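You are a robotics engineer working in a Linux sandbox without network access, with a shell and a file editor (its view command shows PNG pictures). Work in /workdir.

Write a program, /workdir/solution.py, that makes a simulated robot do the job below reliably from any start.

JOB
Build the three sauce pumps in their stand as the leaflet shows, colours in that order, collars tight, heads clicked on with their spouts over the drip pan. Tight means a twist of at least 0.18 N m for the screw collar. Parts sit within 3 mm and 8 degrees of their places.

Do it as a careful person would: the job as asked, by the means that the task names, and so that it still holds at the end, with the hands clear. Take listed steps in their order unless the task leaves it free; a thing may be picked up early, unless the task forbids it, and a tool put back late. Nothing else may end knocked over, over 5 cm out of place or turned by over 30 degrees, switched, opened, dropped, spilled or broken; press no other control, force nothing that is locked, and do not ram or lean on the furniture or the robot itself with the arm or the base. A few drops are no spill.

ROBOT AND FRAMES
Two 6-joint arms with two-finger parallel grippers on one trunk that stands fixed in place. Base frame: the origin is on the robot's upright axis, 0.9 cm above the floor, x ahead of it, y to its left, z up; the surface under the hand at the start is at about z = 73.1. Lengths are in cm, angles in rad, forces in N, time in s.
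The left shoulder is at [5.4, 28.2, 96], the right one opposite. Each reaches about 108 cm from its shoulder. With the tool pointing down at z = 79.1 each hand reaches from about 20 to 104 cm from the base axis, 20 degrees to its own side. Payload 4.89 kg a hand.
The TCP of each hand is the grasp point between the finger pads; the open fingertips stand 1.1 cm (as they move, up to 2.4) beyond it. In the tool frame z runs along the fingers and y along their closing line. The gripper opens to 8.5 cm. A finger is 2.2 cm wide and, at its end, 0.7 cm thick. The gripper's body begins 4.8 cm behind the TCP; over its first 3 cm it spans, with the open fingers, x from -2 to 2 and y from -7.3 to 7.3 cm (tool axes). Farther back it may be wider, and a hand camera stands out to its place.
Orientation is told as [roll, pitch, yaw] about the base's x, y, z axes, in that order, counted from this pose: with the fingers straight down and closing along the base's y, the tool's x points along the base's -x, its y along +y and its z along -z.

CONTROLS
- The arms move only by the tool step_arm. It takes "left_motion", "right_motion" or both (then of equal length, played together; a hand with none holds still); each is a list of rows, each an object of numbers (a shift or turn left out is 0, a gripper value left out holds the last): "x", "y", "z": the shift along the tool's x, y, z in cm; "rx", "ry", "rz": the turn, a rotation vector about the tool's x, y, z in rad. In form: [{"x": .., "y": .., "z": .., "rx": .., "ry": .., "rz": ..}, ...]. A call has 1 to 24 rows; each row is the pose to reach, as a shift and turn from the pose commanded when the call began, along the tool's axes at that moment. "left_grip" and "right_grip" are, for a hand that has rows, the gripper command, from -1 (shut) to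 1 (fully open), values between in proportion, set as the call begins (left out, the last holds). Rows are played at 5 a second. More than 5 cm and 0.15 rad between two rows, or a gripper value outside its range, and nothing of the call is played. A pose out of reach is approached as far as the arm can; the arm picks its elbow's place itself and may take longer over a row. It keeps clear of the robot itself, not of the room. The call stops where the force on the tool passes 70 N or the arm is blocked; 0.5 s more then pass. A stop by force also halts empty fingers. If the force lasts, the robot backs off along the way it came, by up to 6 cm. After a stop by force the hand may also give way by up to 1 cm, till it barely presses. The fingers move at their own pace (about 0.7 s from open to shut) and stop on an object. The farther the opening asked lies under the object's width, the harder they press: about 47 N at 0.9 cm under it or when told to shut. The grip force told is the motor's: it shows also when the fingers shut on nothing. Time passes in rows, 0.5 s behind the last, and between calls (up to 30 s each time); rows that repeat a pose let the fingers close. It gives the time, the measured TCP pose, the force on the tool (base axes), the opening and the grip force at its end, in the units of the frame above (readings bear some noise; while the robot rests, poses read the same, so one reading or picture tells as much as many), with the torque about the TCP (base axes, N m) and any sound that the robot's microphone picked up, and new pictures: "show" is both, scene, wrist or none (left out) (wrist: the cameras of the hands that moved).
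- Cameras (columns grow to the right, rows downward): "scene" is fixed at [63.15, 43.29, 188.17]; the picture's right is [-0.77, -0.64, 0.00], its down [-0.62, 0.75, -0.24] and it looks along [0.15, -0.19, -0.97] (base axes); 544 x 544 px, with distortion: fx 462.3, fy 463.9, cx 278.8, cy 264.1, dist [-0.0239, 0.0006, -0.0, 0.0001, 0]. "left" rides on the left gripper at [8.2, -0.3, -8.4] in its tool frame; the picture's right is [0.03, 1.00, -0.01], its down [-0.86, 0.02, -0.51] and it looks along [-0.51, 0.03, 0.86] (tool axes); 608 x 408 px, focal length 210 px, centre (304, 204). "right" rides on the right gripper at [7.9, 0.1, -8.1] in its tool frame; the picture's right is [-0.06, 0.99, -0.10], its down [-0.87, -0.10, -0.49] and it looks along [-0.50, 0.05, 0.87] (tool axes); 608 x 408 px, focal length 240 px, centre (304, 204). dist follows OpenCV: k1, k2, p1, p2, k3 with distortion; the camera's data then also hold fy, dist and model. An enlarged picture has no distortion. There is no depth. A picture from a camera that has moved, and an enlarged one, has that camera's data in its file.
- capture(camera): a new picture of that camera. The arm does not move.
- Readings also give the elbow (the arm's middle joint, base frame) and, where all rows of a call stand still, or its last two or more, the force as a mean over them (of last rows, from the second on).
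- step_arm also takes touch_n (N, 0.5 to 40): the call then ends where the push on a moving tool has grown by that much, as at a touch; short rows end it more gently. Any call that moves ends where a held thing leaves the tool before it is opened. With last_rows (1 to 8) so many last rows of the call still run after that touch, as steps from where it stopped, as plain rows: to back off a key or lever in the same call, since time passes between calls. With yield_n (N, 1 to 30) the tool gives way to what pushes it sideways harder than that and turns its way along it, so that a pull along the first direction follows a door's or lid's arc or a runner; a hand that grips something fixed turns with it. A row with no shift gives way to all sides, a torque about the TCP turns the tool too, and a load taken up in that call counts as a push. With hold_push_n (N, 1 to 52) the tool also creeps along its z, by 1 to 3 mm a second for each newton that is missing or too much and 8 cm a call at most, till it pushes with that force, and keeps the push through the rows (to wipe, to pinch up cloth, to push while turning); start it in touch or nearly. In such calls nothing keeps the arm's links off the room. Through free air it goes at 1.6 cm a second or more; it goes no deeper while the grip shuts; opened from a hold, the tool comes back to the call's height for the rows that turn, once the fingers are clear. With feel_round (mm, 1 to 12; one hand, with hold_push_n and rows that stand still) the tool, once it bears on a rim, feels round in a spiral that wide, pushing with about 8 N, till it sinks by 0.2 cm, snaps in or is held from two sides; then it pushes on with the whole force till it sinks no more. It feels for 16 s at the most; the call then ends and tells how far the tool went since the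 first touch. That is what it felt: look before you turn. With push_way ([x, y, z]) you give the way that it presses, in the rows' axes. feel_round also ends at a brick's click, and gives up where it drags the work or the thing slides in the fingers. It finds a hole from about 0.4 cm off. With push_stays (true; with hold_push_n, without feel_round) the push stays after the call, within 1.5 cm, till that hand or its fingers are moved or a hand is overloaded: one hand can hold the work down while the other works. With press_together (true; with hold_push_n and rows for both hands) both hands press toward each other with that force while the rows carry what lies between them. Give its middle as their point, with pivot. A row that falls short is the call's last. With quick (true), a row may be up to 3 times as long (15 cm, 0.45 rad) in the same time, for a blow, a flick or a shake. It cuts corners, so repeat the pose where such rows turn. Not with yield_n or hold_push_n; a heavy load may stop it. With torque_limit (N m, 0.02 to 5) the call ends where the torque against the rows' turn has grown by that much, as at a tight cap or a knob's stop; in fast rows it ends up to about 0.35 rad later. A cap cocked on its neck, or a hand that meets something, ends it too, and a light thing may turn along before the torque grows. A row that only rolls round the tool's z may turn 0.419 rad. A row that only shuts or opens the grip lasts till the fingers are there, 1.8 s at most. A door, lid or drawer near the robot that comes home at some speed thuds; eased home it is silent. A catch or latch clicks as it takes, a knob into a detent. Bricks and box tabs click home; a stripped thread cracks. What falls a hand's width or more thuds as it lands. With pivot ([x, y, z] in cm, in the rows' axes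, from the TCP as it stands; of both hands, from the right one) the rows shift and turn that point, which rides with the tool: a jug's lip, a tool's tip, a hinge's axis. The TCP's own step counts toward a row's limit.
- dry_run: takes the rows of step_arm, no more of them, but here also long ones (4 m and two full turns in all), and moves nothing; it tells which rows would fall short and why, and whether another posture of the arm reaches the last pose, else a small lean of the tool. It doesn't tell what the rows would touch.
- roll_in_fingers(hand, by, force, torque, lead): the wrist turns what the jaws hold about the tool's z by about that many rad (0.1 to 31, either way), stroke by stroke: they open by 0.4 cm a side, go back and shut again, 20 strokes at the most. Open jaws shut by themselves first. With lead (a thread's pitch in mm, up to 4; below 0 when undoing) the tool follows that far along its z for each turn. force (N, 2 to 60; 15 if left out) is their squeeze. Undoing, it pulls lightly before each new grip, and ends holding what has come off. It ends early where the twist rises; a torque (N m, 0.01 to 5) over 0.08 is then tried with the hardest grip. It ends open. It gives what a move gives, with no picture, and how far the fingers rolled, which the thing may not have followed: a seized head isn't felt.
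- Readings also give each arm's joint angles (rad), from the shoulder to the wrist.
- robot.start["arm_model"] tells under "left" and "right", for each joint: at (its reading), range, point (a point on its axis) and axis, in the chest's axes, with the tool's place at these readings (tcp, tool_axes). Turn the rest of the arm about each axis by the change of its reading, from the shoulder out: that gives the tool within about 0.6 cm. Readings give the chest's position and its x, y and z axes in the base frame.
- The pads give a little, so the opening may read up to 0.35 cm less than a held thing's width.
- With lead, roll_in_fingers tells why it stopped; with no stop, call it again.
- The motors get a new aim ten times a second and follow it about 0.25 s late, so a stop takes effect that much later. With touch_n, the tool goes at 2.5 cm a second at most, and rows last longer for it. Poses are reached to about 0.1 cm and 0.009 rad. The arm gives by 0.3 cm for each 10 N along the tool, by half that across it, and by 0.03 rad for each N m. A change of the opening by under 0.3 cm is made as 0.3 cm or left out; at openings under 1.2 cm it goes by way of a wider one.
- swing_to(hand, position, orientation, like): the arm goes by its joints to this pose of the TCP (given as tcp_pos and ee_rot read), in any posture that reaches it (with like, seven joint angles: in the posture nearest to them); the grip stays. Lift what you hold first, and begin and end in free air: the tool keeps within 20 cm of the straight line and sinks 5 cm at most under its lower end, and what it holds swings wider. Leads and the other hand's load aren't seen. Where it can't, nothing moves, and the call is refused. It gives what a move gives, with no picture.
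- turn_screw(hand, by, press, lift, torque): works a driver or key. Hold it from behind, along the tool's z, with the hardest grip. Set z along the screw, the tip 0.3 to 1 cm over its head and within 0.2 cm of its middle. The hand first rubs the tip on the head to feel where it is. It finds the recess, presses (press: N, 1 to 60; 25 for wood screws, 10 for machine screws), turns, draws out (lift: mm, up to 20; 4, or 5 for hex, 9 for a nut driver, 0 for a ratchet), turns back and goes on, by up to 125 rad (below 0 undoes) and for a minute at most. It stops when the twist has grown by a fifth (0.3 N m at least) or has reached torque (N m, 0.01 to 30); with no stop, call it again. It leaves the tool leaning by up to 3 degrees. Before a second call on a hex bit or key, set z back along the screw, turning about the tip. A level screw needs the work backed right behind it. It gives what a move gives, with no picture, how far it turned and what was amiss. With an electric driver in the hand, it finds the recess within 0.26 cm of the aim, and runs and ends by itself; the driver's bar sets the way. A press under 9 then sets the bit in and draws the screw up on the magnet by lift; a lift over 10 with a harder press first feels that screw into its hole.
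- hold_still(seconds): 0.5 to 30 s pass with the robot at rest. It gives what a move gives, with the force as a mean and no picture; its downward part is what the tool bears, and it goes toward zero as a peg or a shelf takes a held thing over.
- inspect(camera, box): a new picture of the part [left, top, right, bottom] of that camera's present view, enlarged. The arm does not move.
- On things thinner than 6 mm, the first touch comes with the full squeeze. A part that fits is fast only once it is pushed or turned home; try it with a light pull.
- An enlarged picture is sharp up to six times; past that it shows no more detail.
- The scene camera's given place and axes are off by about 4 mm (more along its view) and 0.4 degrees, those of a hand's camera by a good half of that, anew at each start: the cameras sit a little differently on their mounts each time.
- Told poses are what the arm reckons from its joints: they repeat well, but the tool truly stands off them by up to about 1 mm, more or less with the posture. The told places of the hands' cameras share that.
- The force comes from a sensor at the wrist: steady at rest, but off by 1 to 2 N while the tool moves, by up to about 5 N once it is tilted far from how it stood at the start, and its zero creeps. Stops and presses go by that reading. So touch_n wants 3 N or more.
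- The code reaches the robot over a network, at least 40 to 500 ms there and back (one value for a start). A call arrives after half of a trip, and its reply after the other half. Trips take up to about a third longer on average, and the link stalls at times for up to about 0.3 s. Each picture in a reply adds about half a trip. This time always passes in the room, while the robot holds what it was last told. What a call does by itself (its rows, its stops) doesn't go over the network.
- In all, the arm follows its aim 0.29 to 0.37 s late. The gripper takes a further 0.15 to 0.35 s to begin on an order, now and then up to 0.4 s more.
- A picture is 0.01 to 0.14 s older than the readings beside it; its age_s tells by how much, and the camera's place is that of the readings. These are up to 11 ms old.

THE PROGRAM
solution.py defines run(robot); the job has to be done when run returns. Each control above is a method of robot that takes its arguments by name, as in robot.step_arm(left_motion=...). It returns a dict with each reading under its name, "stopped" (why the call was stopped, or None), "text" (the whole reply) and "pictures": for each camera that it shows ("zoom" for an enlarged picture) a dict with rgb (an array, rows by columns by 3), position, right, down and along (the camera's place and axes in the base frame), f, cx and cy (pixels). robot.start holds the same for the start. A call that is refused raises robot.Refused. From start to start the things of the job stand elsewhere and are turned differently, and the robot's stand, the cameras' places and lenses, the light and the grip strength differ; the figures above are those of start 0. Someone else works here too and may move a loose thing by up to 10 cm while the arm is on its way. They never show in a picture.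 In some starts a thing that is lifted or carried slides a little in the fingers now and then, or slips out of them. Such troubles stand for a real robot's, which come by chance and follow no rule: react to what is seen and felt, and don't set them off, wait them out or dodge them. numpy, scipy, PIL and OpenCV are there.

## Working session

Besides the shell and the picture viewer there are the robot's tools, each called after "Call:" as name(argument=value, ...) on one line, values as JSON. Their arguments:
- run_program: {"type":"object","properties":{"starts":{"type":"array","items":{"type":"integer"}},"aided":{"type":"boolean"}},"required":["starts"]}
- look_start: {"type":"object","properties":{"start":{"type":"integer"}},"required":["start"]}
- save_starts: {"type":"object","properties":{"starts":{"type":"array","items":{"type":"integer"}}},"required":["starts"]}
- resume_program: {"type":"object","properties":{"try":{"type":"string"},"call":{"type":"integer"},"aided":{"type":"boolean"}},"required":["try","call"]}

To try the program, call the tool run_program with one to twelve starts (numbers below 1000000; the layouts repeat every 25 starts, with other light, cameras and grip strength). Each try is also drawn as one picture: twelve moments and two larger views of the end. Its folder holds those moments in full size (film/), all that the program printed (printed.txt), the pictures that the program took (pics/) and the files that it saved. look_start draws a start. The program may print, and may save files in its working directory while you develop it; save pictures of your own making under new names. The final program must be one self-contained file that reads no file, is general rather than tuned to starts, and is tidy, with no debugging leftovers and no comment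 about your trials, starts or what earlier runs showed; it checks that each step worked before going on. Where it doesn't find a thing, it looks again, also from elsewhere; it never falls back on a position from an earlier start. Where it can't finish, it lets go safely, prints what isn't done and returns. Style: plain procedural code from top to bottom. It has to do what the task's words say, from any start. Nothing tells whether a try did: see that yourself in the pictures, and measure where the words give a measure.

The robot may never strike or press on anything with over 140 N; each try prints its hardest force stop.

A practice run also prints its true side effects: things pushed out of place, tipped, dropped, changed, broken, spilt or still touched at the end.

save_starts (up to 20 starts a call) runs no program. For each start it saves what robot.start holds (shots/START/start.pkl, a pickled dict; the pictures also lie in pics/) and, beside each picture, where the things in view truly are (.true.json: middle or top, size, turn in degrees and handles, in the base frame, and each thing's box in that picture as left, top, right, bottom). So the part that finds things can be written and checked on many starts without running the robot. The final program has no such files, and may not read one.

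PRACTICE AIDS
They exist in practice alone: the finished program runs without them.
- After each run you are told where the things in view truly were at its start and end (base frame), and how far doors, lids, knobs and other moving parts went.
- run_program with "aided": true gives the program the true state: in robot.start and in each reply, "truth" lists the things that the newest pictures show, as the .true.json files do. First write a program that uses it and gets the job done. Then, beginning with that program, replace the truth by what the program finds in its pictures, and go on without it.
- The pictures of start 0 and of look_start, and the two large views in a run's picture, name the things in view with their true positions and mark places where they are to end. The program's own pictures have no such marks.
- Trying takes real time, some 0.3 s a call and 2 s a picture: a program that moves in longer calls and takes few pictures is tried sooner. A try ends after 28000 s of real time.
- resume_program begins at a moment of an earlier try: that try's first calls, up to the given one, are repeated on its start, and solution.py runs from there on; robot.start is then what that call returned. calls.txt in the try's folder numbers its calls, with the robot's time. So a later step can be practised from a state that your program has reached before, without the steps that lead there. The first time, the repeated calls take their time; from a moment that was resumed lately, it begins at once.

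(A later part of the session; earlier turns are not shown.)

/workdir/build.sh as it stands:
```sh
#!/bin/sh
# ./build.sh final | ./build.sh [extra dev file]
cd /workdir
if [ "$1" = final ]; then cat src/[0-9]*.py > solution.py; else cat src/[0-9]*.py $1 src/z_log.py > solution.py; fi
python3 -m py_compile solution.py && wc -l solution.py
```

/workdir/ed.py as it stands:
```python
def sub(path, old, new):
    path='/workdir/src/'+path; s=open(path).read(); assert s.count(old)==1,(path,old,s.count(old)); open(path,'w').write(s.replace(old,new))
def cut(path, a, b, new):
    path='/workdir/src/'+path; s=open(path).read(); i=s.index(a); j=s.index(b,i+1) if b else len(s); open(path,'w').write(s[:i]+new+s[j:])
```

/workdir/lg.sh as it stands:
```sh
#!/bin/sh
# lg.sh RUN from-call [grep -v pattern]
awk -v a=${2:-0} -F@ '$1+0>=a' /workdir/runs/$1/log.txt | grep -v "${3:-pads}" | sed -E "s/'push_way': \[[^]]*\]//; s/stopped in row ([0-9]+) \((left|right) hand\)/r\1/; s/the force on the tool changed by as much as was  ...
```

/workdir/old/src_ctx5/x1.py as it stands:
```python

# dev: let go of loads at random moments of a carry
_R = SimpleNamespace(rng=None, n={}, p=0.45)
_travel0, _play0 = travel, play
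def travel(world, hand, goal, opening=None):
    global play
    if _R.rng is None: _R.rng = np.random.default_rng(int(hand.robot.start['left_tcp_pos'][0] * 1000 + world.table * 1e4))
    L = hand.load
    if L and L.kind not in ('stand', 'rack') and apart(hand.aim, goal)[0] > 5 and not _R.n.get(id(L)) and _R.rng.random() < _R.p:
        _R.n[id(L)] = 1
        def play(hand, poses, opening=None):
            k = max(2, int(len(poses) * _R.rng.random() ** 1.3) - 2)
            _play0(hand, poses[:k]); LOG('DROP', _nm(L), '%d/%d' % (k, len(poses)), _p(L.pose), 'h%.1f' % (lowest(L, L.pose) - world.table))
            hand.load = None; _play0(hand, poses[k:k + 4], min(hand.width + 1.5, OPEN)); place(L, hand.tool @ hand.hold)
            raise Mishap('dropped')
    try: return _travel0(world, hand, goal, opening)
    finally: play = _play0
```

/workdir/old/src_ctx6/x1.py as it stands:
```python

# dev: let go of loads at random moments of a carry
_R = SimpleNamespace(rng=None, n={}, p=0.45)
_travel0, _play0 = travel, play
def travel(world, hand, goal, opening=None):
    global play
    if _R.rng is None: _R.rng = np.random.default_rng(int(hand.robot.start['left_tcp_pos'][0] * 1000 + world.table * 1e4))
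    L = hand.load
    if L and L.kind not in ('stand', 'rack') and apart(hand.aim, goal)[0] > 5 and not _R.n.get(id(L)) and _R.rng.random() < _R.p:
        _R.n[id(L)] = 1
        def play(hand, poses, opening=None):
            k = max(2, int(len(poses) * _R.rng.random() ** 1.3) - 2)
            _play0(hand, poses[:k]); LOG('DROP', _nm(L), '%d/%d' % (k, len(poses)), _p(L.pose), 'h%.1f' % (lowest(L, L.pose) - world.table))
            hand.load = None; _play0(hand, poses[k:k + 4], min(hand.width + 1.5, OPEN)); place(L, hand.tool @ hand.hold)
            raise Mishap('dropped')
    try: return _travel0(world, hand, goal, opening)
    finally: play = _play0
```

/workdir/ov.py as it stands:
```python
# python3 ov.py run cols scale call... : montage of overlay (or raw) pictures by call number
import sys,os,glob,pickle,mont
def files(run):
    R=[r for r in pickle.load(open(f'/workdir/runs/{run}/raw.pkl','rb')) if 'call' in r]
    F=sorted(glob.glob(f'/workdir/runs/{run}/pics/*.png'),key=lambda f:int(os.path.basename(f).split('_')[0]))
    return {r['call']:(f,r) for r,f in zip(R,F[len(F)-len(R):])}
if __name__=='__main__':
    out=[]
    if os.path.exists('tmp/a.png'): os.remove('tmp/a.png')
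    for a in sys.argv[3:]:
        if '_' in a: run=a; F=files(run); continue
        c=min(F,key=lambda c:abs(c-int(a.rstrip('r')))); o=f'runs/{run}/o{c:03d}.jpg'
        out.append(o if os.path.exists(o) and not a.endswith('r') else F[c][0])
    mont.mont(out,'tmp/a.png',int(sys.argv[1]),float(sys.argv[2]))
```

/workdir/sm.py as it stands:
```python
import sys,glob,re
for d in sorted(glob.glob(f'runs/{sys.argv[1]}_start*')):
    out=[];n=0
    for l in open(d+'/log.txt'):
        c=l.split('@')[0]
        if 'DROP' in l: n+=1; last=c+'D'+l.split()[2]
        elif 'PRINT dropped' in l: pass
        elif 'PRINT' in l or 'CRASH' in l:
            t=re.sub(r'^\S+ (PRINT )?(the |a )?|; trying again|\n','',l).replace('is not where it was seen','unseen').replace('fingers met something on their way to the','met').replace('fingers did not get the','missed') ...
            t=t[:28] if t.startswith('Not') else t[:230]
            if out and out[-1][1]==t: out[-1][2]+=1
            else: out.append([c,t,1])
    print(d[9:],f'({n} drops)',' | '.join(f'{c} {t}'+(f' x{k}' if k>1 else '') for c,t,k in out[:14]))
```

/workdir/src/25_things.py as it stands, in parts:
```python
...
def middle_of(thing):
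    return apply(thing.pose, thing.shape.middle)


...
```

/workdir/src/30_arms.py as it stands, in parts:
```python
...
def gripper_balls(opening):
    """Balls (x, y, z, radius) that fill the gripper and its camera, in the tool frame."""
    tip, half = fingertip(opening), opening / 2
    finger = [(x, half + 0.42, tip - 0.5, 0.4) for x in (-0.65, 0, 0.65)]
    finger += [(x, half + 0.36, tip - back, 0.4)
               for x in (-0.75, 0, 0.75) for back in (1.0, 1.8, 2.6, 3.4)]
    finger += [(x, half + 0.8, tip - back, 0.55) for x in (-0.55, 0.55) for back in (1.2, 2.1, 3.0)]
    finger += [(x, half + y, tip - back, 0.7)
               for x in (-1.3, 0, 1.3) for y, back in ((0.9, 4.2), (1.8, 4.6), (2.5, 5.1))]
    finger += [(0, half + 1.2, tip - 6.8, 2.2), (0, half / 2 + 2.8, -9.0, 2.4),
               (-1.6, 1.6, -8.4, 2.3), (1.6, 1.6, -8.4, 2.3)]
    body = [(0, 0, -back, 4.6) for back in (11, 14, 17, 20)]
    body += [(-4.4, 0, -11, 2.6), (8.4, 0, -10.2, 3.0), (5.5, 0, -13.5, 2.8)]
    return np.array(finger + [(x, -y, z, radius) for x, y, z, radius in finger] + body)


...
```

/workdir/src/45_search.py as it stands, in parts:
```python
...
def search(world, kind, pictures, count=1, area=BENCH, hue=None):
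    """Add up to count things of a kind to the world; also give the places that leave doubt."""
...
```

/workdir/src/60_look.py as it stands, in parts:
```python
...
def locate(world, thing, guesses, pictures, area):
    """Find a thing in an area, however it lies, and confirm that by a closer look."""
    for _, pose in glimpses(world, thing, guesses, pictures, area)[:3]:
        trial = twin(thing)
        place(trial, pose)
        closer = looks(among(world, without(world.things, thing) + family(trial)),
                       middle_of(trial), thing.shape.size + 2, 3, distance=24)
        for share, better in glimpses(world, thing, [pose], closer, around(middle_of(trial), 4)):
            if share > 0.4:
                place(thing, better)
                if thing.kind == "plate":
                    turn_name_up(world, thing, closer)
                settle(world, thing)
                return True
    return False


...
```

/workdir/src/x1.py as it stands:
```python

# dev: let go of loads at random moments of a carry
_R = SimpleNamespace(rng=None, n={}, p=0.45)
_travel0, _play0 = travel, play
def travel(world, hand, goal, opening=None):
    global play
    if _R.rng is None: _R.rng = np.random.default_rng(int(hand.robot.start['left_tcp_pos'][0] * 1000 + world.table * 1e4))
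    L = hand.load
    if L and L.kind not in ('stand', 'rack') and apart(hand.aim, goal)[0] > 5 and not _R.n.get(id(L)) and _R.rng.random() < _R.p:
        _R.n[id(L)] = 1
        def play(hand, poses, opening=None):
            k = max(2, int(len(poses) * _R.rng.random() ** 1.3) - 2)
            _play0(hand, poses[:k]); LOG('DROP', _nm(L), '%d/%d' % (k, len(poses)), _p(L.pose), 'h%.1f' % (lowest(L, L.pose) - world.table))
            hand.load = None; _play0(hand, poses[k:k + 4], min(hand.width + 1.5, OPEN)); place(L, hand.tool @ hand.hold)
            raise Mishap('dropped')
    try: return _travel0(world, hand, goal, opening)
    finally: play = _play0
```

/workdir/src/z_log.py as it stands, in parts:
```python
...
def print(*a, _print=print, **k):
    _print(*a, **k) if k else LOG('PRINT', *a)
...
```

View /workdir/tmp/a.png

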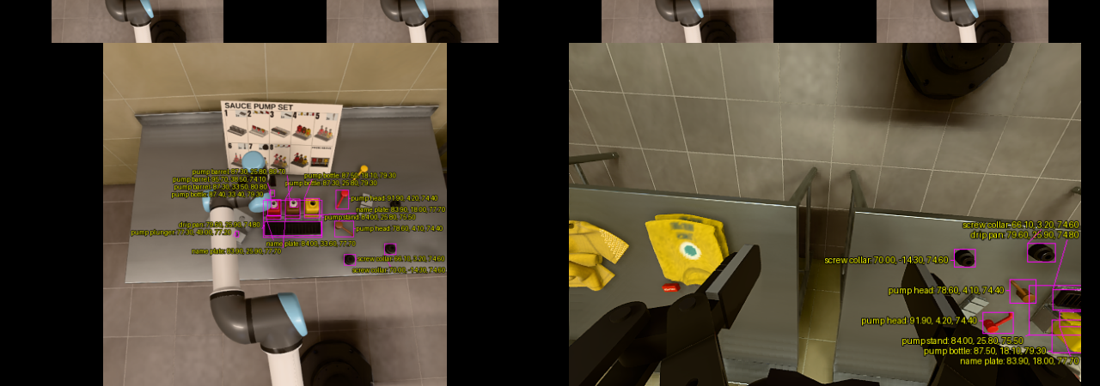

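```bash
cd /workdir && cat > e1.py <<'E'
from ed import *
sub('30_arms.py','''    body = [(0, 0, -back, 4.6)''','''    link = np.linspace((half + 2.2, tip - 5.2), (5.7, -6.4 - 0.28 * opening), 4)[1:]
    finger += [(x, y, z, 1.0) for x in (-0.6, 0.6) for y, z in link]
    body = [(0, 0, -back, 4.6)''')
sub('60_look.py','''                       middle_of(trial), thing.shape.size + 2, 3, distance=24)''','''                       middle_of(trial), thing.shape.size + 2, 3, distance=24, slants=(0.4, 0.7))''')
E
python3 e1.py; export OMP_NUM_THREADS=1; (timeout 500 python3 sim.py 0 1 2 3 4 5 > tmp/r1.txt 2>&1 & timeout 450 python3 sim.py 6 7 8 9 10 11 > tmp/r2.txt 2>&1; wait); cat tmp/r1.txt tmp/r2.txt | awk '{n=gsub(/\(/,"("); f=""; if (match($0,/(ROOM|FAIL).*/)) f=substr($0,RSTART,200); print $1,$2,$3,$4,$5,n" moves",f}'; W=140 ./lg.sh 017_start58 700 "glimpses" | grep -i "rack" | head
```

```text
0 0 93s [76. 18.] 6 moves ROOM barrel [[101, 48], [111, 49]] free0/802 (racL15/15) (barL36/37) (heaR30/30) (racL14/15)
1 0 36s [84. 26.] 3 moves 
2 0 37s [78. 18.] 2 moves 
3 0 66s [78. 18.] 5 moves 
4 0 45s [82. 22.] 3 moves 
5 0 37s [86. 28.] 3 moves 
6 0 53s [84. 24.] 4 moves 
7 0 52s [82. 16.] 4 moves 
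8 0 59s [74. 14.] 3 moves 
9 0 103s [82. 18.] 9 moves ROOM barrel [[100, 48], [110, 44]] free0/1351 (racL13/14*1.25) (barL36/37) (colR15/15) (racL14/14*1.25)
10 0 51s [76. 12.] 4 moves 
11 0 52s [80. 4.] 3 moves 
706@2306 PLAN rack 0s [96.5 34.56 74.62] t0 y60 left w4.6 take [91.69 37.34 84.21] t180 y60 leave [92.26 43.28 84.21] t180 y-122 
708@2310 fit rack 0.83 d [0.02 0.04 -0.01] 0.0deg [96.52 34.6 74.62] t0 y60
713@2323 PRINT the rack slipped out of the fingers; trying again
715@2328 FIND AGAIN rack
722@2346 fit rack 0.71 d [0. 0. 0.] 0.0deg [91.56 37.68 74.61] t0 y91
729@2368 fit rack 0.74 d [0. 0. 0.] 0.0deg [91.57 37.7 74.61] t0 y91
729@2368 found again rack [91.57 37.7 74.62] t0 y91
729@2368 PLAN rack 0s [91.57 37.7 74.62] t0 y91 left w4.6 take [86.01 37.6 84.21] t180 y91 leave [92.26 43.28 84.21] t180 y-122 
731@2372 fit rack 0.87 d [-0.03 0.02 0. ] 0.1deg [91.54 37.72 74.63] t0 y91
738@2390 held rack 0.75 d [0. 0.04 0.01] 0.2deg [87.5 46.23 77.15] t0 y-121
```

```bash
cd /workdir && ./build.sh src/x1.py
```

```text
2216 solution.py
```

Call:
run_program(starts=[100,101,102,103,104,105,106,109,110,111])

```text
start 100: the program ran to its end; ended at 4728 s after 1363 calls; force stops 0; side effects: sauce head on the floor; picture: runs/020_start100/film.png
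truly, at the start (base frame, cm): pump stand middle [90.2, 24.9, 75.5], turned 123.0 degrees; pump bottle middle [73.8, 72.5, 78.5], turned 102.0 degrees; pump barrel middle [106.5, 48.8, 74.1], turned 92.0 degrees; pump plunger middle [94.0, 61.5, 77.2], turned 73.0 degrees; name plate middle [95.6, -13.0, 75.7], turned -76.0 degrees; pump bottle middle [72.3, 53.9, 78.5], turned 16.0 degrees; pump barrel middle [79.6, 59.5, 74.1], turned 140.0 degrees; pump plunger middle [91.9, 56.6, 77.2], turned 16.0 degrees; name plate middle [92.5, -14.5, 75.7], turned -75.0 degrees; pump bottle middle [71.8, 40.8, 78.5], turned -34.0 degrees; pump barrel middle [82.5, 45.8, 74.1], turned -178.0 degrees; pump plunger middle [89.8, 51.7, 77.2], turned 37.0 degrees; name plate middle [89.3, -15.4, 75.7], turned -75.0 degrees; drip pan middle [71.1, 23.9, 74.1], turned -93.0 degrees; screw collar middle [64.9, -1.9, 74.6], turned -111.0 degrees; pump head middle [91.1, 5.5, 74.4], turned 80.0 degrees
truly, at the end (base frame, cm): pump stand middle [76.1, 18.0, 75.5], turned -90.0 degrees; pump bottle middle [79.5, 25.8, 79.2], turned 90.0 degrees; pump plunger middle [79.7, 10.3, 86.3], turned -105.0 degrees; name plate middle [76.0, 25.7, 77.6], turned -90.0 degrees; pump bottle middle [79.6, 18.0, 79.2], turned 0.0 degrees; pump plunger middle [79.6, 18.0, 86.3], turned -163.0 degrees; name plate middle [76.0, 18.0, 77.6], turned 90.0 degrees; pump bottle middle [79.6, 10.3, 79.2], turned -1.0 degrees; pump plunger middle [79.5, 25.8, 86.3], turned -122.0 degrees; name plate middle [76.0, 10.3, 77.6], turned -90.0 degrees; drip pan middle [71.9, 18.1, 74.8], turned -89.0 degrees; screw collar middle [79.5, 25.8, 84.9], turned -136.0 degrees; pump head middle [71.2, 47.0,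 0.2], turned -163.0 degrees; screw collar middle [79.6, 18.0, 84.9], turned -103.0 degrees; pump head middle [76.6, 18.1, 90.0], turned -90.0 degrees; screw collar middle [79.6, 10.3, 84.9], turned 93.0 degrees

start 101: the program ran to its end; ended at 2389 s after 705 calls; force stops 0; side effects: sauce bottle on the floor; picture: runs/020_start101/film.png
truly, at the start (base frame, cm): pump stand middle [91.8, 26.1, 75.5], turned -90.0 degrees; pump bottle middle [88.6, 71.6, 78.5], turned -11.0 degrees; pump barrel middle [71.5, 77.1, 74.1], turned 67.0 degrees; pump plunger middle [83.0, 58.1, 77.2], turned 122.0 degrees; name plate middle [91.5, -8.4, 75.7], turned -107.0 degrees; pump bottle middle [63.2, 76.6, 78.5], turned 34.0 degrees; pump barrel middle [96.5, 51.1, 74.1], turned 18.0 degrees; pump plunger middle [80.1, 53.6, 77.2], turned -144.0 degrees; name plate middle [88.3, -7.3, 75.7], turned -107.0 degrees; pump bottle middle [77.4, 34.3, 78.5], turned -161.0 degrees; pump barrel middle [66.8, 57.3, 74.1], turned 20.0 degrees; pump plunger middle [77.3, 49.0, 77.2], turned -170.0 degrees; name plate middle [85.3, -5.3, 75.7], turned -107.0 degrees; drip pan middle [63.7, 30.3, 74.1], turned 100.0 degrees; screw collar middle [70.0, -14.3, 74.6], turned -81.0 degrees; pump head middle [91.9, 4.2, 74.4], turned -121.0 degrees
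truly, at the end (base frame, cm): pump stand middle [83.9, 25.9, 75.5], turned -90.0 degrees; pump bottle middle [87.3, 33.6, 79.3], turned -90.0 degrees; pump barrel middle [71.7, 77.9, 74.1], turned 61.0 degrees; pump plunger middle [83.0, 58.1, 77.2], turned 122.0 degrees; name plate middle [83.8, 33.7, 77.7], turned -90.0 degrees; pump bottle middle [87.2, 25.9, 79.3], turned -90.0 degrees; pump barrel middle [96.5, 51.1, 74.1], turned 18.0 degrees; pump plunger middle [80.1, 53.6, 77.2], turned -144.0 degrees; name plate middle [83.8, 25.9, 77.7], turned -90.0 degrees; pump bottle middle [40.6, 8.9, 1.7], turned -99.0 degrees; pump barrel middle [66.8, 57.3, 74.1], turned 20.0 degrees; pump plunger middle [77.3, 49.0, 77.2], turned -170.0 degrees; name plate middle [83.9, 18.2, 77.7], turned -90.0 degrees; drip pan middle [79.7, 25.8, 74.8], turned 90.0 degrees; screw collar middle [70.0, -14.3, 74.6], turned -81.0 degrees; pump head middle [91.9, 4.2, 74.4], turned -121.0 degrees

start 102: the program ran to its end; ended at 3157 s after 968 calls; force stops 0; side effects: none; picture: runs/020_start102/film.png
truly, at the start (base frame, cm): pump stand middle [92.6, 22.1, 77.3], turned -94.0 degrees; pump bottle middle [81.0, 54.6, 80.2], turned -84.0 degrees; pump barrel middle [98.7, 59.1, 75.8], turned -107.0 degrees; pump plunger middle [89.0, 49.6, 78.9], turned -81.0 degrees; name plate middle [97.7, -26.0, 77.5], turned -119.0 degrees; pump bottle middle [108.0, 38.9, 80.2], turned 127.0 degrees; pump barrel middle [71.1, 47.8, 75.8], turned 89.0 degrees; pump plunger middle [88.6, 44.4, 78.9], turned -17.0 degrees; name plate middle [94.8, -24.4, 77.5], turned -119.0 degrees; pump bottle middle [66.3, 37.2, 80.2], turned 175.0 degrees; pump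 barrel middle [78.3, 39.5, 75.8], turned -93.0 degrees; pump plunger middle [88.2, 39.2, 78.9], turned -123.0 degrees; name plate middle [91.9, -22.7, 77.5], turned -119.0 degrees; drip pan middle [71.3, 19.9, 75.9], turned 91.0 degrees; screw collar middle [73.6, -20.9, 76.4], turned -36.0 degrees; pump head middle [65.9, -7.4, 76.2], turned 172.0 degrees
truly, at the end (base frame, cm): pump stand middle [78.0, 17.9, 77.3], turned -90.0 degrees; pump bottle middle [81.4, 25.5, 80.9], turned -92.0 degrees; pump plunger middle [81.5, 10.4, 87.8], turned 166.0 degrees; name plate middle [77.9, 25.6, 79.3], turned -90.0 degrees; pump bottle middle [81.4, 17.9, 80.9], turned 90.0 degrees; pump plunger middle [81.4, 17.9, 87.8], turned -22.0 degrees; name plate middle [78.0, 17.9, 79.3], turned -90.0 degrees; pump bottle middle [81.5, 10.4, 80.9], turned 0.0 degrees; name plate middle [78.0, 10.5, 79.3], turned -90.0 degrees; drip pan middle [73.8, 17.9, 76.6], turned 91.0 degrees; screw collar middle [81.5, 10.4, 86.5], turned -79.0 degrees; pump head middle [78.5, 25.5, 91.5], turned -90.0 degrees; screw collar middle [81.4, 17.9, 86.5], turned 70.0 degrees; pump head middle [78.5, 17.9, 91.4], turned -90.0 degrees; screw collar middle [81.4, 25.5, 86.5], turned 105.0 degrees; pump head middle [78.5, 10.4, 91.4], turned -90.0 degrees

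start 103: the program ran to its end; ended at 2201 s after 713 calls; force stops 0; side effects: none; picture: runs/020_start103/film.png
truly, at the start (base frame, cm): pump stand middle [85.9, 15.2, 77.3], turned 168.0 degrees; pump bottle middle [69.2, 54.3, 80.2], turned 157.0 degrees; pump barrel middle [78.0, 37.2, 75.9], turned 83.0 degrees; pump plunger middle [89.7, 52.6, 79.0], turned -119.0 degrees; name plate middle [86.1, -18.1, 77.5], turned -95.0 degrees; pump bottle middle [79.4, 44.9, 80.2], turned -39.0 degrees; pump barrel middle [92.1, 31.0, 75.9], turned 158.0 degrees; pump plunger middle [89.9, 47.4, 79.0], turned -101.0 degrees; name plate middle [82.8, -17.8, 77.5], turned -95.0 degrees; pump bottle middle [68.2, 47.0, 80.2], turned -14.0 degrees; pump barrel middle [102.3, 27.1, 75.9], turned -86.0 degrees; pump plunger middle [90.2, 42.2, 79.0], turned 67.0 degrees; name plate middle [89.4, -18.4, 77.5], turned -95.0 degrees; drip pan middle [69.3, 18.5, 75.9], turned -96.0 degrees; screw collar middle [62.5, 12.2, 76.4], turned -131.0 degrees; pump head middle [85.8, -0.8, 76.2], turned 19.0 degrees
truly, at the end (base frame, cm): pump stand middle [78.0, 20.0, 77.3], turned -90.0 degrees; pump bottle middle [81.4, 27.6, 81.0], turned 92.0 degrees; pump plunger middle [81.4, 12.4, 87.8], turned 108.0 degrees; name plate middle [77.9, 27.5, 79.4], turned -90.0 degrees; pump bottle middle [81.4, 20.0, 81.0], turned -90.0 degrees; pump barrel middle [81.4, 27.6, 82.4], turned 119.0 degrees; pump plunger middle [81.4, 20.1, 87.8], turned -65.0 degrees; name plate middle [77.9, 20.1, 79.4], turned -90.0 degrees; pump bottle middle [81.4, 12.4, 81.0], turned -1.0 degrees; name plate middle [77.9, 12.5, 79.4], turned -90.0 degrees; drip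 pan middle [73.8, 20.0, 76.7], turned -90.0 degrees; screw collar middle [81.4, 20.0, 86.5], turned -11.0 degrees; pump head middle [78.5, 27.5, 91.5], turned -90.0 degrees; screw collar middle [81.4, 27.6, 86.5], turned -13.0 degrees; pump head middle [78.5, 20.1, 91.4], turned -90.0 degrees; screw collar middle [81.4, 12.4, 86.5], turned -59.0 degrees

start 104: the program ran to its end; ended at 2506 s after 799 calls; force stops 0; side effects: none; picture: runs/020_start104/film.png
truly, at the start (base frame, cm): pump stand middle [83.1, 28.3, 76.0], turned 105.0 degrees; pump bottle middle [69.2, 71.6, 78.8], turned -87.0 degrees; pump barrel middle [60.7, 57.8, 74.5], turned -19.0 degrees; pump plunger middle [82.5, 58.6, 77.6], turned 175.0 degrees; name plate middle [88.5, -14.0, 76.1], turned -67.0 degrees; pump bottle middle [61.0, 39.7, 78.8], turned -90.0 degrees; pump barrel middle [71.0, 59.2, 74.5], turned 173.0 degrees; pump plunger middle [83.9, 53.6, 77.6], turned -12.0 degrees; name plate middle [91.1, -11.8, 76.1], turned -68.0 degrees; pump bottle middle [69.1, 45.8, 78.8], turned 38.0 degrees; pump barrel middle [74.7, 56.0, 74.5], turned 11.0 degrees; pump plunger middle [85.3, 48.6, 77.6], turned -148.0 degrees; name plate middle [85.4, -15.2, 76.1], turned -67.0 degrees; drip pan middle [66.6, 24.4, 74.5], turned -83.0 degrees; screw collar middle [84.9, 3.3, 75.1], turned -158.0 degrees; pump head middle [74.0, -15.1, 74.9], turned 125.0 degrees
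truly, at the end (base frame, cm): pump stand middle [81.9, 18.0, 76.0], turned -90.0 degrees; pump bottle middle [85.4, 25.6, 79.6], turned -90.0 degrees; pump plunger middle [85.4, 10.4, 86.5], turned -113.0 degrees; name plate middle [81.9, 25.6, 78.0], turned -90.0 degrees; pump bottle middle [85.3, 18.0, 79.6], turned -90.0 degrees; pump plunger middle [85.3, 18.0, 86.5], turned -37.0 degrees; name plate middle [81.9, 18.1, 78.0], turned -90.0 degrees; pump bottle middle [85.4, 10.5, 79.6], turned 1.0 degrees; pump plunger middle [85.4, 25.6, 86.5], turned -159.0 degrees; name plate middle [81.9, 10.5, 78.0], turned 90.0 degrees; drip pan middle [77.8, 17.9, 75.3], turned -90.0 degrees; screw collar middle [85.4, 10.5, 85.2], turned -107.0 degrees; pump head middle [82.5, 25.6, 90.2], turned -90.0 degrees; screw collar middle [85.3, 18.0, 85.2], turned -10.0 degrees; pump head middle [82.3, 18.0, 90.1], turned -89.0 degrees; screw collar middle [85.4, 25.6, 85.2], turned 81.0 degrees

start 105: the program ran to its end; ended at 3405 s after 1002 calls; force stops 0; side effects: none; picture: runs/020_start105/film.png
truly, at the start (base frame, cm): pump stand middle [93.8, 25.8, 76.2], turned 94.0 degrees; pump bottle middle [72.8, 45.3, 79.1], turned 34.0 degrees; pump barrel middle [80.6, 63.9, 74.7], turned 160.0 degrees; pump plunger middle [91.4, 62.3, 77.9], turned 4.0 degrees; name plate middle [88.0, -15.0, 76.4], turned -126.0 degrees; pump bottle middle [96.4, 75.7, 79.1], turned 178.0 degrees; pump barrel middle [93.7, 45.4, 74.7], turned -85.0 degrees; pump plunger middle [91.0, 56.9, 77.9], turned -24.0 degrees; name plate middle [90.7, -17.0, 76.4], turned -126.0 degrees; pump bottle middle [82.8, 53.0, 79.1], turned -163.0 degrees; pump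 barrel middle [79.5, 78.6, 74.7], turned 73.0 degrees; pump plunger middle [90.5, 51.6, 77.9], turned 38.0 degrees; name plate middle [85.2, -13.0, 76.4], turned -126.0 degrees; drip pan middle [77.8, 25.6, 74.7], turned -85.0 degrees; screw collar middle [70.3, -15.0, 75.2], turned -75.0 degrees; pump head middle [68.3, 18.0, 75.0], turned -164.0 degrees
truly, at the end (base frame, cm): pump stand middle [85.9, 28.0, 76.2], turned -90.0 degrees; pump bottle middle [89.4, 35.9, 79.9], turned 0.0 degrees; pump barrel middle [89.4, 36.0, 81.4], turned -158.0 degrees; pump plunger middle [89.5, 20.2, 87.0], turned 17.0 degrees; name plate middle [85.7, 35.9, 78.3], turned -90.0 degrees; pump bottle middle [89.4, 28.0, 79.9], turned 180.0 degrees; pump plunger middle [89.4, 28.0, 87.0], turned -22.0 degrees; name plate middle [85.8, 28.1, 78.3], turned -90.0 degrees; pump bottle middle [89.5, 20.2, 79.9], turned 88.0 degrees; pump plunger middle [89.4, 36.0, 87.1], turned 34.0 degrees; name plate middle [85.9, 20.2, 78.3], turned -90.0 degrees; drip pan middle [81.7, 28.1, 75.5], turned -90.0 degrees; screw collar middle [83.2, 8.1, 76.0], turned -65.0 degrees; pump head middle [68.3, 18.0, 75.0], turned -164.0 degrees; screw collar middle [89.5, 20.2, 85.7], turned -111.0 degrees; pump head middle [86.7, 6.1, 74.9], turned -126.0 degrees

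start 106: the program ran to its end; ended at 3119 s after 938 calls; force stops 0; side effects: none; picture: runs/020_start106/film.png
truly, at the start (base frame, cm): pump stand middle [83.6, 22.8, 76.5], turned 53.0 degrees; pump bottle middle [66.3, 49.9, 79.4], turned -110.0 degrees; pump barrel middle [94.9, 51.7, 75.1], turned 97.0 degrees; pump plunger middle [79.8, 58.8, 78.1], turned -89.0 degrees; name plate middle [73.9, -2.3, 76.7], turned -92.0 degrees; pump bottle middle [73.8, 70.3, 79.4], turned -174.0 degrees; pump barrel middle [85.1, 71.1, 75.1], turned 170.0 degrees; pump plunger middle [79.9, 53.5, 78.1], turned -28.0 degrees; name plate middle [77.2, -2.9, 76.7], turned -92.0 degrees; pump bottle middle [67.1, 42.1, 79.4], turned -3.0 degrees; pump barrel middle [89.9, 40.4, 75.1], turned 93.0 degrees; pump plunger middle [80.0, 48.3, 78.1], turned 151.0 degrees; name plate middle [70.6, -2.1, 76.7], turned -92.0 degrees; drip pan middle [66.2, 13.9, 75.1], turned -95.0 degrees; screw collar middle [93.7, 3.3, 75.6], turned -59.0 degrees; pump head middle [102.7, -10.5, 75.4], turned 173.0 degrees
truly, at the end (base frame, cm): pump stand middle [84.1, 24.1, 76.5], turned -90.0 degrees; pump bottle middle [87.5, 31.7, 80.1], turned -178.0 degrees; pump plunger middle [87.5, 16.5, 87.0], turned -109.0 degrees; name plate middle [84.0, 31.7, 78.6], turned -91.0 degrees; pump bottle middle [87.5, 24.0, 80.1], turned -180.0 degrees; pump plunger middle [87.5, 24.0, 87.0], turned -23.0 degrees; name plate middle [84.0, 24.1, 78.6], turned -90.0 degrees; pump bottle middle [87.4, 16.5, 80.1], turned -2.0 degrees; name plate middle [84.0, 16.5, 78.6], turned -90.0 degrees; drip pan middle [79.9, 24.0, 75.8], turned -91.0 degrees; screw collar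 middle [87.4, 16.5, 85.7], turned -9.0 degrees; pump head middle [84.6, 31.7, 90.7], turned -90.0 degrees; screw collar middle [87.5, 31.7, 85.7], turned 161.0 degrees; pump head middle [84.6, 24.0, 90.7], turned -90.0 degrees; screw collar middle [87.5, 24.0, 85.7], turned -33.0 degrees; pump head middle [84.6, 16.5, 90.7], turned -91.0 degrees

start 109: the program ran to its end; ended at 2802 s after 820 calls; force stops 0; side effects: none; picture: runs/020_start109/film.png
truly, at the start (base frame, cm): pump stand middle [89.7, 17.7, 77.0], turned -77.0 degrees; pump bottle middle [76.5, 59.9, 79.8], turned 126.0 degrees; pump barrel middle [107.1, 52.9, 75.8], turned 88.0 degrees; pump plunger middle [95.6, 53.8, 78.6], turned 66.0 degrees; name plate middle [91.4, -20.1, 77.1], turned -103.0 degrees; pump bottle middle [100.1, 34.4, 79.8], turned 176.0 degrees; pump barrel middle [74.3, 68.3, 75.5], turned 102.0 degrees; pump plunger middle [94.5, 48.8, 78.6], turned -47.0 degrees; name plate middle [88.0, -20.0, 77.1], turned -104.0 degrees; pump bottle middle [98.0, 65.3, 79.8], turned -92.0 degrees; pump barrel middle [88.1, 36.6, 75.5], turned 100.0 degrees; pump plunger middle [93.5, 43.7, 78.6], turned 116.0 degrees; name plate middle [94.4, -21.6, 77.1], turned -104.0 degrees; drip pan middle [73.4, 30.3, 75.5], turned -86.0 degrees; screw collar middle [85.3, 0.9, 76.1], turned -169.0 degrees; pump head middle [74.2, -17.4, 75.9], turned -68.0 degrees
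truly, at the end (base frame, cm): pump stand middle [81.6, 18.0, 77.0], turned -89.0 degrees; pump bottle middle [84.9, 25.5, 80.6], turned 91.0 degrees; pump barrel middle [85.2, 10.5, 82.0], turned 96.0 degrees; pump plunger middle [84.9, 25.5, 87.4], turned 76.0 degrees; name plate middle [81.5, 25.5, 79.0], turned -90.0 degrees; pump bottle middle [85.0, 18.0, 80.6], turned -179.0 degrees; pump barrel middle [84.9, 25.5, 82.0], turned 75.0 degrees; pump plunger middle [96.4, 28.6, 77.2], turned -138.0 degrees; name plate middle [81.5, 18.0, 79.0], turned -89.0 degrees; pump bottle middle [85.1, 10.6, 80.6], turned -89.0 degrees; pump barrel middle [85.1, 18.0, 82.0], turned -83.0 degrees; pump plunger middle [93.6, 12.8, 75.2], turned -178.0 degrees; name plate middle [81.6, 10.5, 79.0], turned -90.0 degrees; drip pan middle [77.5, 17.9, 76.3], turned 90.0 degrees; screw collar middle [85.3, 0.9, 76.1], turned -169.0 degrees; pump head middle [74.2, -17.4, 75.9], turned -68.0 degrees

start 110: the program ran to its end; ended at 3560 s after 1124 calls; force stops 0; side effects: sauce collar on the floor; picture: runs/020_start110/film.png
truly, at the start (base frame, cm): pump stand middle [88.9, 6.1, 76.3], turned 176.0 degrees; pump bottle middle [76.6, 38.1, 79.2], turned 67.0 degrees; pump barrel middle [70.4, 52.4, 74.9], turned -24.0 degrees; pump plunger middle [86.0, 48.0, 78.0], turned 136.0 degrees; name plate middle [92.6, -17.9, 76.5], turned -95.0 degrees; pump bottle middle [66.2, 38.5, 79.2], turned 163.0 degrees; pump barrel middle [98.7, 25.7, 74.9], turned -121.0 degrees; pump plunger middle [87.0, 42.8, 78.0], turned 122.0 degrees; name plate middle [89.3, -17.9, 76.5], turned -93.0 degrees; pump bottle middle [101.3, 49.1, 79.2], turned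 69.0 degrees; pump barrel middle [81.4, 60.9, 74.9], turned -8.0 degrees; pump plunger middle [88.0, 37.6, 78.0], turned 82.0 degrees; name plate middle [96.0, -18.3, 76.5], turned -93.0 degrees; drip pan middle [69.7, 18.2, 74.9], turned 88.0 degrees; screw collar middle [67.2, -8.3, 75.4], turned -55.0 degrees; pump head middle [77.1, -12.1, 75.2], turned -168.0 degrees
truly, at the end (base frame, cm): pump stand middle [77.9, 14.0, 76.3], turned -90.0 degrees; pump bottle middle [81.4, 21.6, 80.0], turned 179.0 degrees; pump plunger middle [81.2, 14.0, 87.0], turned 122.0 degrees; name plate middle [77.9, 21.6, 78.4], turned -90.0 degrees; pump bottle middle [81.3, 14.0, 80.0], turned 180.0 degrees; pump plunger middle [81.4, 21.6, 87.0], turned 21.0 degrees; name plate middle [77.8, 14.0, 78.4], turned -90.0 degrees; pump bottle middle [81.3, 6.3, 80.0], turned 90.0 degrees; pump barrel middle [81.2, 14.0, 81.4], turned 94.0 degrees; pump plunger middle [81.3, 6.3, 87.0], turned -140.0 degrees; name plate middle [77.8, 6.2, 78.4], turned -91.0 degrees; drip pan middle [73.8, 14.0, 75.6], turned 90.0 degrees; screw collar middle [67.3, 242.4, 1.4], turned -15.0 degrees; pump head middle [77.1, -12.1, 75.2], turned -168.0 degrees; screw collar middle [81.4, 21.6, 85.6], turned -120.0 degrees; pump head middle [104.6, -9.1, 75.2], turned -131.0 degrees

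start 111: the program ran to its end; ended at 3228 s after 1000 calls; force stops 0; side effects: sauce collar on the floor; picture: runs/020_start111/film.png
truly, at the start (base frame, cm): pump stand middle [85.3, 5.6, 76.1], turned 47.0 degrees; pump bottle middle [69.0, 64.9, 79.1], turned 96.0 degrees; pump barrel middle [109.6, 41.6, 74.7], turned -26.0 degrees; pump plunger middle [85.6, 46.1, 77.8], turned -127.0 degrees; name plate middle [92.5, -25.4, 76.3], turned -97.0 degrees; pump bottle middle [64.8, 50.6, 79.1], turned -149.0 degrees; pump barrel middle [78.4, 26.0, 74.7], turned -139.0 degrees; pump plunger middle [84.9, 40.9, 77.8], turned 143.0 degrees; name plate middle [95.9, -25.9, 76.3], turned -97.0 degrees; pump bottle middle [66.8, 32.7, 79.1], turned -127.0 degrees; pump barrel middle [77.2, 57.5, 74.7], turned 68.0 degrees; pump plunger middle [84.2, 35.7, 77.8], turned 145.0 degrees; name plate middle [89.2, -24.8, 76.3], turned -98.0 degrees; drip pan middle [65.3, 15.1, 74.7], turned 86.0 degrees; screw collar middle [80.5, -16.1, 75.2], turned -15.0 degrees; pump head middle [87.9, -37.4, 75.0], turned -55.0 degrees
truly, at the end (base frame, cm): pump stand middle [79.9, 3.9, 76.1], turned -90.0 degrees; pump bottle middle [83.3, 11.7, 79.8], turned 92.0 degrees; pump plunger middle [83.4, -3.8, 86.8], turned -164.0 degrees; name plate middle [79.8, 11.6, 78.2], turned -90.0 degrees; pump bottle middle [83.5, 4.0, 79.8], turned -180.0 degrees; pump barrel middle [83.5, 4.0, 81.3], turned 50.0 degrees; pump plunger middle [83.5, 4.0, 86.8], turned 129.0 degrees; name plate middle [79.9, 3.9, 78.2], turned -89.0 degrees; pump bottle middle [83.4, -3.7, 79.8], turned -90.0 degrees; pump plunger middle [83.3, 11.6, 86.8], turned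 111.0 degrees; name plate middle [79.9, -3.8, 78.2], turned 90.0 degrees; drip pan middle [75.6, 3.8, 75.5], turned 90.0 degrees; screw collar middle [83.4, -3.7, 85.5], turned 46.0 degrees; pump head middle [87.9, -37.4, 75.0], turned -55.0 degrees; screw collar middle [83.3, 11.7, 85.5], turned 106.0 degrees; pump head middle [64.4, -27.9, 75.0], turned -92.0 degrees
```

```bash
cd /workdir && python3 sm.py 020 | cut -c1-330; cat > last.sh <<'E'
#!/bin/sh
# the events that led to the first "lost"/"can't" of a run
grep "DROP\|PRINT\|found again\|PLAN" runs/$1/log.txt | grep -v "NONE\|PRINT dropped" | sed -E 's/ +/ /g; s/ take.*leave/ leave/' | awk -v k=${2:-3} '{a[NR]=$0} /lost|can.t|could not/{for(i=NR-k;i<=NR;i++)print a[i]; exit}' | cut -c1-130
E
chmod +x last.sh; for s in 100 101 105 109 110 111; do echo == $s; ./last.sh 020_start$s; done
```

```text
start100 (13 drops) 270 pan unseen | 427 barrel unseen | 725 collar is not home x2 | 956 head is lost | 1094 head is not home | 1225 head is lost | 1231 head is not home | 1362 head is lost | 1363 Not done: the step with the 
start101 (4 drops) 430 bottle is lost | 436 bottle is not home | 567 bottle is lost | 573 bottle is not home | 704 bottle is lost | 705 Not done: the step with the 
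start102 (12 drops) 151 plate unseen | 246 plate slipped | 565 barrel slipped | 748 collar unseen | 821 collar is not home | 968 The three pumps are built.
start103 (6 drops) 672 pan is not home | 701 pan can't be reached | 713 The three pumps are built.
start104 (10 drops) 662 head does not go in x2 | 799 The three pumps are built.
start105 (6 drops) 272 barrel unseen | 666 collar is lost | 720 collar is not home | 860 collar is lost | 867 collar is not home | 1000 collar is lost | 1002 Not done: the step with the 
start106 (13 drops) 672 collar is not home | 938 The three pumps are built.
start109 (6 drops) 364 barrel slipped | 644 plunger is lost | 672 plunger can't be reached | 678 plunger is not home | 819 plunger is lost | 820 Not done: the step with the 
start110 (11 drops) 520 plunger slipped | 788 collar is lost | 836 collar is not home | 984 collar is lost | 990 collar is not home | 1123 collar is lost | 1124 Not done: the step with the 
start111 (4 drops) 191 pan slipped | 294 barrel slipped x2 | 356 missed barrel | 379 barrel slipped | 667 collar is lost | 728 collar is not home | 861 collar is lost | 867 collar is not home | 999 collar is lost | 1000 Not done: the step with the 
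== 100
797@2624 PLAN collar 1s [79.61 10.25 84.21] t1 y61 left w4.0 leave [79.2 10.23 86.15] t165 y-179 
814@2731 PLAN headR 0s [88.17 5.92 73.11] t0 y79 left w3.0 leave [79.55 25.78 91.89] t180 y-140 
822@2753 DROP headR 26/29 [80.04 25.28 92.95] t0 y-98 h19.8
956@3243 PRINT a head is lost
== 101
275@828 PLAN bottleB 0s [62.47 78.72 75.72] t90 y165 left w5.2 leave [86.51 25.99 82.09] t120 y-180 
289@874 PLAN bottleY 0s [74. 64. 73.11] t0 y60 left w5.2 leave [87.38 18.23 82.59] t180 y-180 
296@893 DROP bottleY 7/33 [72.35 46.56 82.59] t0 y45 h9.5
430@1382 PRINT a bottle is lost
== 105
501@1548 PLAN plunger 3s [67.76 28.82 74.43] t91 y113 left w1.2 leave [87.32 20.68 90.05] t120 y168 
523@1610 PLAN collar 1s [ 70.29 -14.99 73.69] t0 y1 left w4.1 leave [89.28 35.99 86.92] t180 y-164 
530@1632 DROP collar 15/33 [82.09 7.52 79.27] t0 y24 h5.6
666@2119 PRINT a collar is lost
== 109
475@1504 PLAN plunger 4s [93.08 33.13 75.09] t0 y-90 left w1.1 leave [84.88 25.5 91.55] t180 y180 
489@1547 PLAN plunger 4s [93.08 28. 75.09] t0 y-90 left w1.1 leave [84.64 18. 91.5 ] t165 y180 
496@1567 DROP plunger 2/13 [93.13 27.98 83.7 ] t0 y-90 h9.1
644@2122 PRINT a plunger is lost
== 110
629@1830 PLAN collar 1s [ 84.91 -28.55 73.94] t0 y1 left w4.0 leave [80.05 21.59 86.44] t135 y-179 
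646@1928 PLAN collar 1s [67.32 -8.28 73.94] t0 y-1 left w4.0 leave [81.26 13.88 86.94] t180 y134 
653@1946 DROP collar 13/21 [79.04 2.56 93.59] t0 y-9 h19.6
788@2397 PRINT a collar is lost
== 111
504@1480 PLAN collar 1s [ 67.32 -11.91 73.71] t0 y0 left w4.0 leave [83.29 11.73 86.75] t180 y151 
520@1598 PLAN collar 1s [ 76.26 -25.05 73.71] t0 y-0 left w4.0 leave [82.94 3.98 86.69] t165 y180 
527@1617 DROP collar 14/22 [75.83 -5.08 84.12] t0 y20 h10.4
667@2072 PRINT a collar is lost
```

```bash
cd /workdir && cat > t18.py <<'E'
import re,glob,numpy as np
out=[]
for f in sorted(glob.glob('runs/0[12]*_start*/log.txt')):
    L=open(f).read().split('\n')
    for i,l in enumerate(L):
        if ' PLAN ' in l and 'take' in l: take=np.array(re.search(r'take \[(.*?)\]',l)[1].split(),float); w=re.search(r' w(\S+)',l)[1]
        if 'grasped' in l: t0=float(l.split()[0].split('@')[1])
        if 'PRINT' in l and 'slipped' in l:
            m=re.search(r'~ \{.*?\} \[(.*?)\]',L[i-1])
            if m: p=np.array(m[1].split(','),float); out.append('%s %ds d%.0f h%.0f'%(l.split()[3],float(l.split()[0].split('@')[1])-t0,np.linalg.norm((p-take)[:2]),(p-take)[2]))
print(len(out),'; '.join(sorted(out)))
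E
python3 t18.py; python3 ov.py 4 0.6 020_start105 535r 540 020_start109 501r 506; W=120 ./lg.sh 020_start105 533 | head -7; W=140 ./lg.sh 020_start103 668 | head -2; for s in 100:720 102:815 106:668 104:655; do W=130 ./lg.sh 020_start${s%:*} ${s#*:} | grep -m4 "seat\|lowered\|pushed"; done
```

```text
38 barrel 1s d0 h2; barrel 2s d0 h3; barrel 2s d0 h3; barrel 3s d1 h8; barrel 3s d2 h6; barrel 3s d3 h7; barrel 4s d11 h14; barrel 4s d11 h8; barrel 4s d5 h9; barrel 4s d6 h16; barrel 4s d8 h8; barrel 5s d11 h2; barrel 5s d8 h14; barrel 6s d11 h3; head 2s d0 h3; head 4s d13 h5; head 4s d6 h9; head 5s d16 h18; head 5s d5 h14; head 5s d5 h4; head 8s d22 h-0; pan 2s d0 h3; pan 2s d0 h3; pan 3s d8 h5; pan 4s d20 h9; pan 5s d18 h8; pan 6s d27 h10; pan 7s d16 h2; plate 2s d0 h3; plate 4s d1 h4; plate 4s d14 h6; plate 5s d10 h9; plate 5s d32 h7; plate 7s d3 h6; plate 7s d30 h7; plunger 4s d11 h2; plunger 7s d39 h6; rack 4s d1 h6
533@1638 FIND AGAIN collar
540@1654 glimpses []
540@1654 fit collar 0.00 d [0. 0. 0.] 0.0deg [83.59 13.65 86.2 ] t0 y29
547@1681 glimpses []
547@1681 fit collar 0.00 d [0. 0. 0.] 0.0deg [83.59 13.65 86.2 ] t0 y29
554@1708 glimpses []
554@1708 fit collar 0.00 d [0. 0. 0.] 0.0deg [83.59 13.65 86.2 ] t0 y29
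668@2068 == checkpoint pan
672@2076 seat pan 0.70 d [-0.08 0.1 0.24] 0.2deg [73.67 20.06 75.9 ] t0 y90
725@2377 seat collar 0.62 d [-0.12 0.02 0.71] 0.2deg [79.6 10.28 84.15] t0 y33
725@2377 seat collar 0.61 d [-0.07 -0.08 -0.02] 0.2deg [79.54 18.02 83.43] t0 y16
725@2377 seat collar 0.58 d [0.12 -0.05 0. ] 0.1deg [79.55 25.78 83.44] t0 y90
760@2499 pushed 8 0.87 F8 clicks 0
821@2716 seat collar 0.53 d [-0.13 0.07 -0.02] 0.2deg [81.4 17.97 84.93] t0 y59
821@2716 seat collar 0.48 d [-0.08 0.04 -0.02] 0.5deg [81.5 10.4 84.93] t0 y30
821@2716 seat collar 0.36 d [-0.02 0.1 0. ] 0.1deg [81.36 25.5 84.95] t0 y-15
858@2841 pushed 8 -0.01 F8 clicks 0
672@2129 seat collar 0.52 d [-0.03 -0.1 0.65] 0.1deg [87.46 16.5 84.89] t0 y75
672@2129 seat collar 0.48 d [-0.07 -0.04 -0.05] 0.2deg [87.54 24.06 84.19] t0 y23
672@2129 seat collar 0.53 d [0.09 -0.05 -0.01] 0.2deg [87.58 31.71 84.23] t0 y44
708@2250 pushed 8 0.74 F10 clicks 0
655@2072 pushed 14 {feel_round: 3} 1.38 F7 clicks 0
659@2079 lowered headR 1.37
660@2082 pushed 14 1.36 F13 clicks 0
661@2098 pushed 14 {feel_round: 4} 1.35 F9 clicks 0
```

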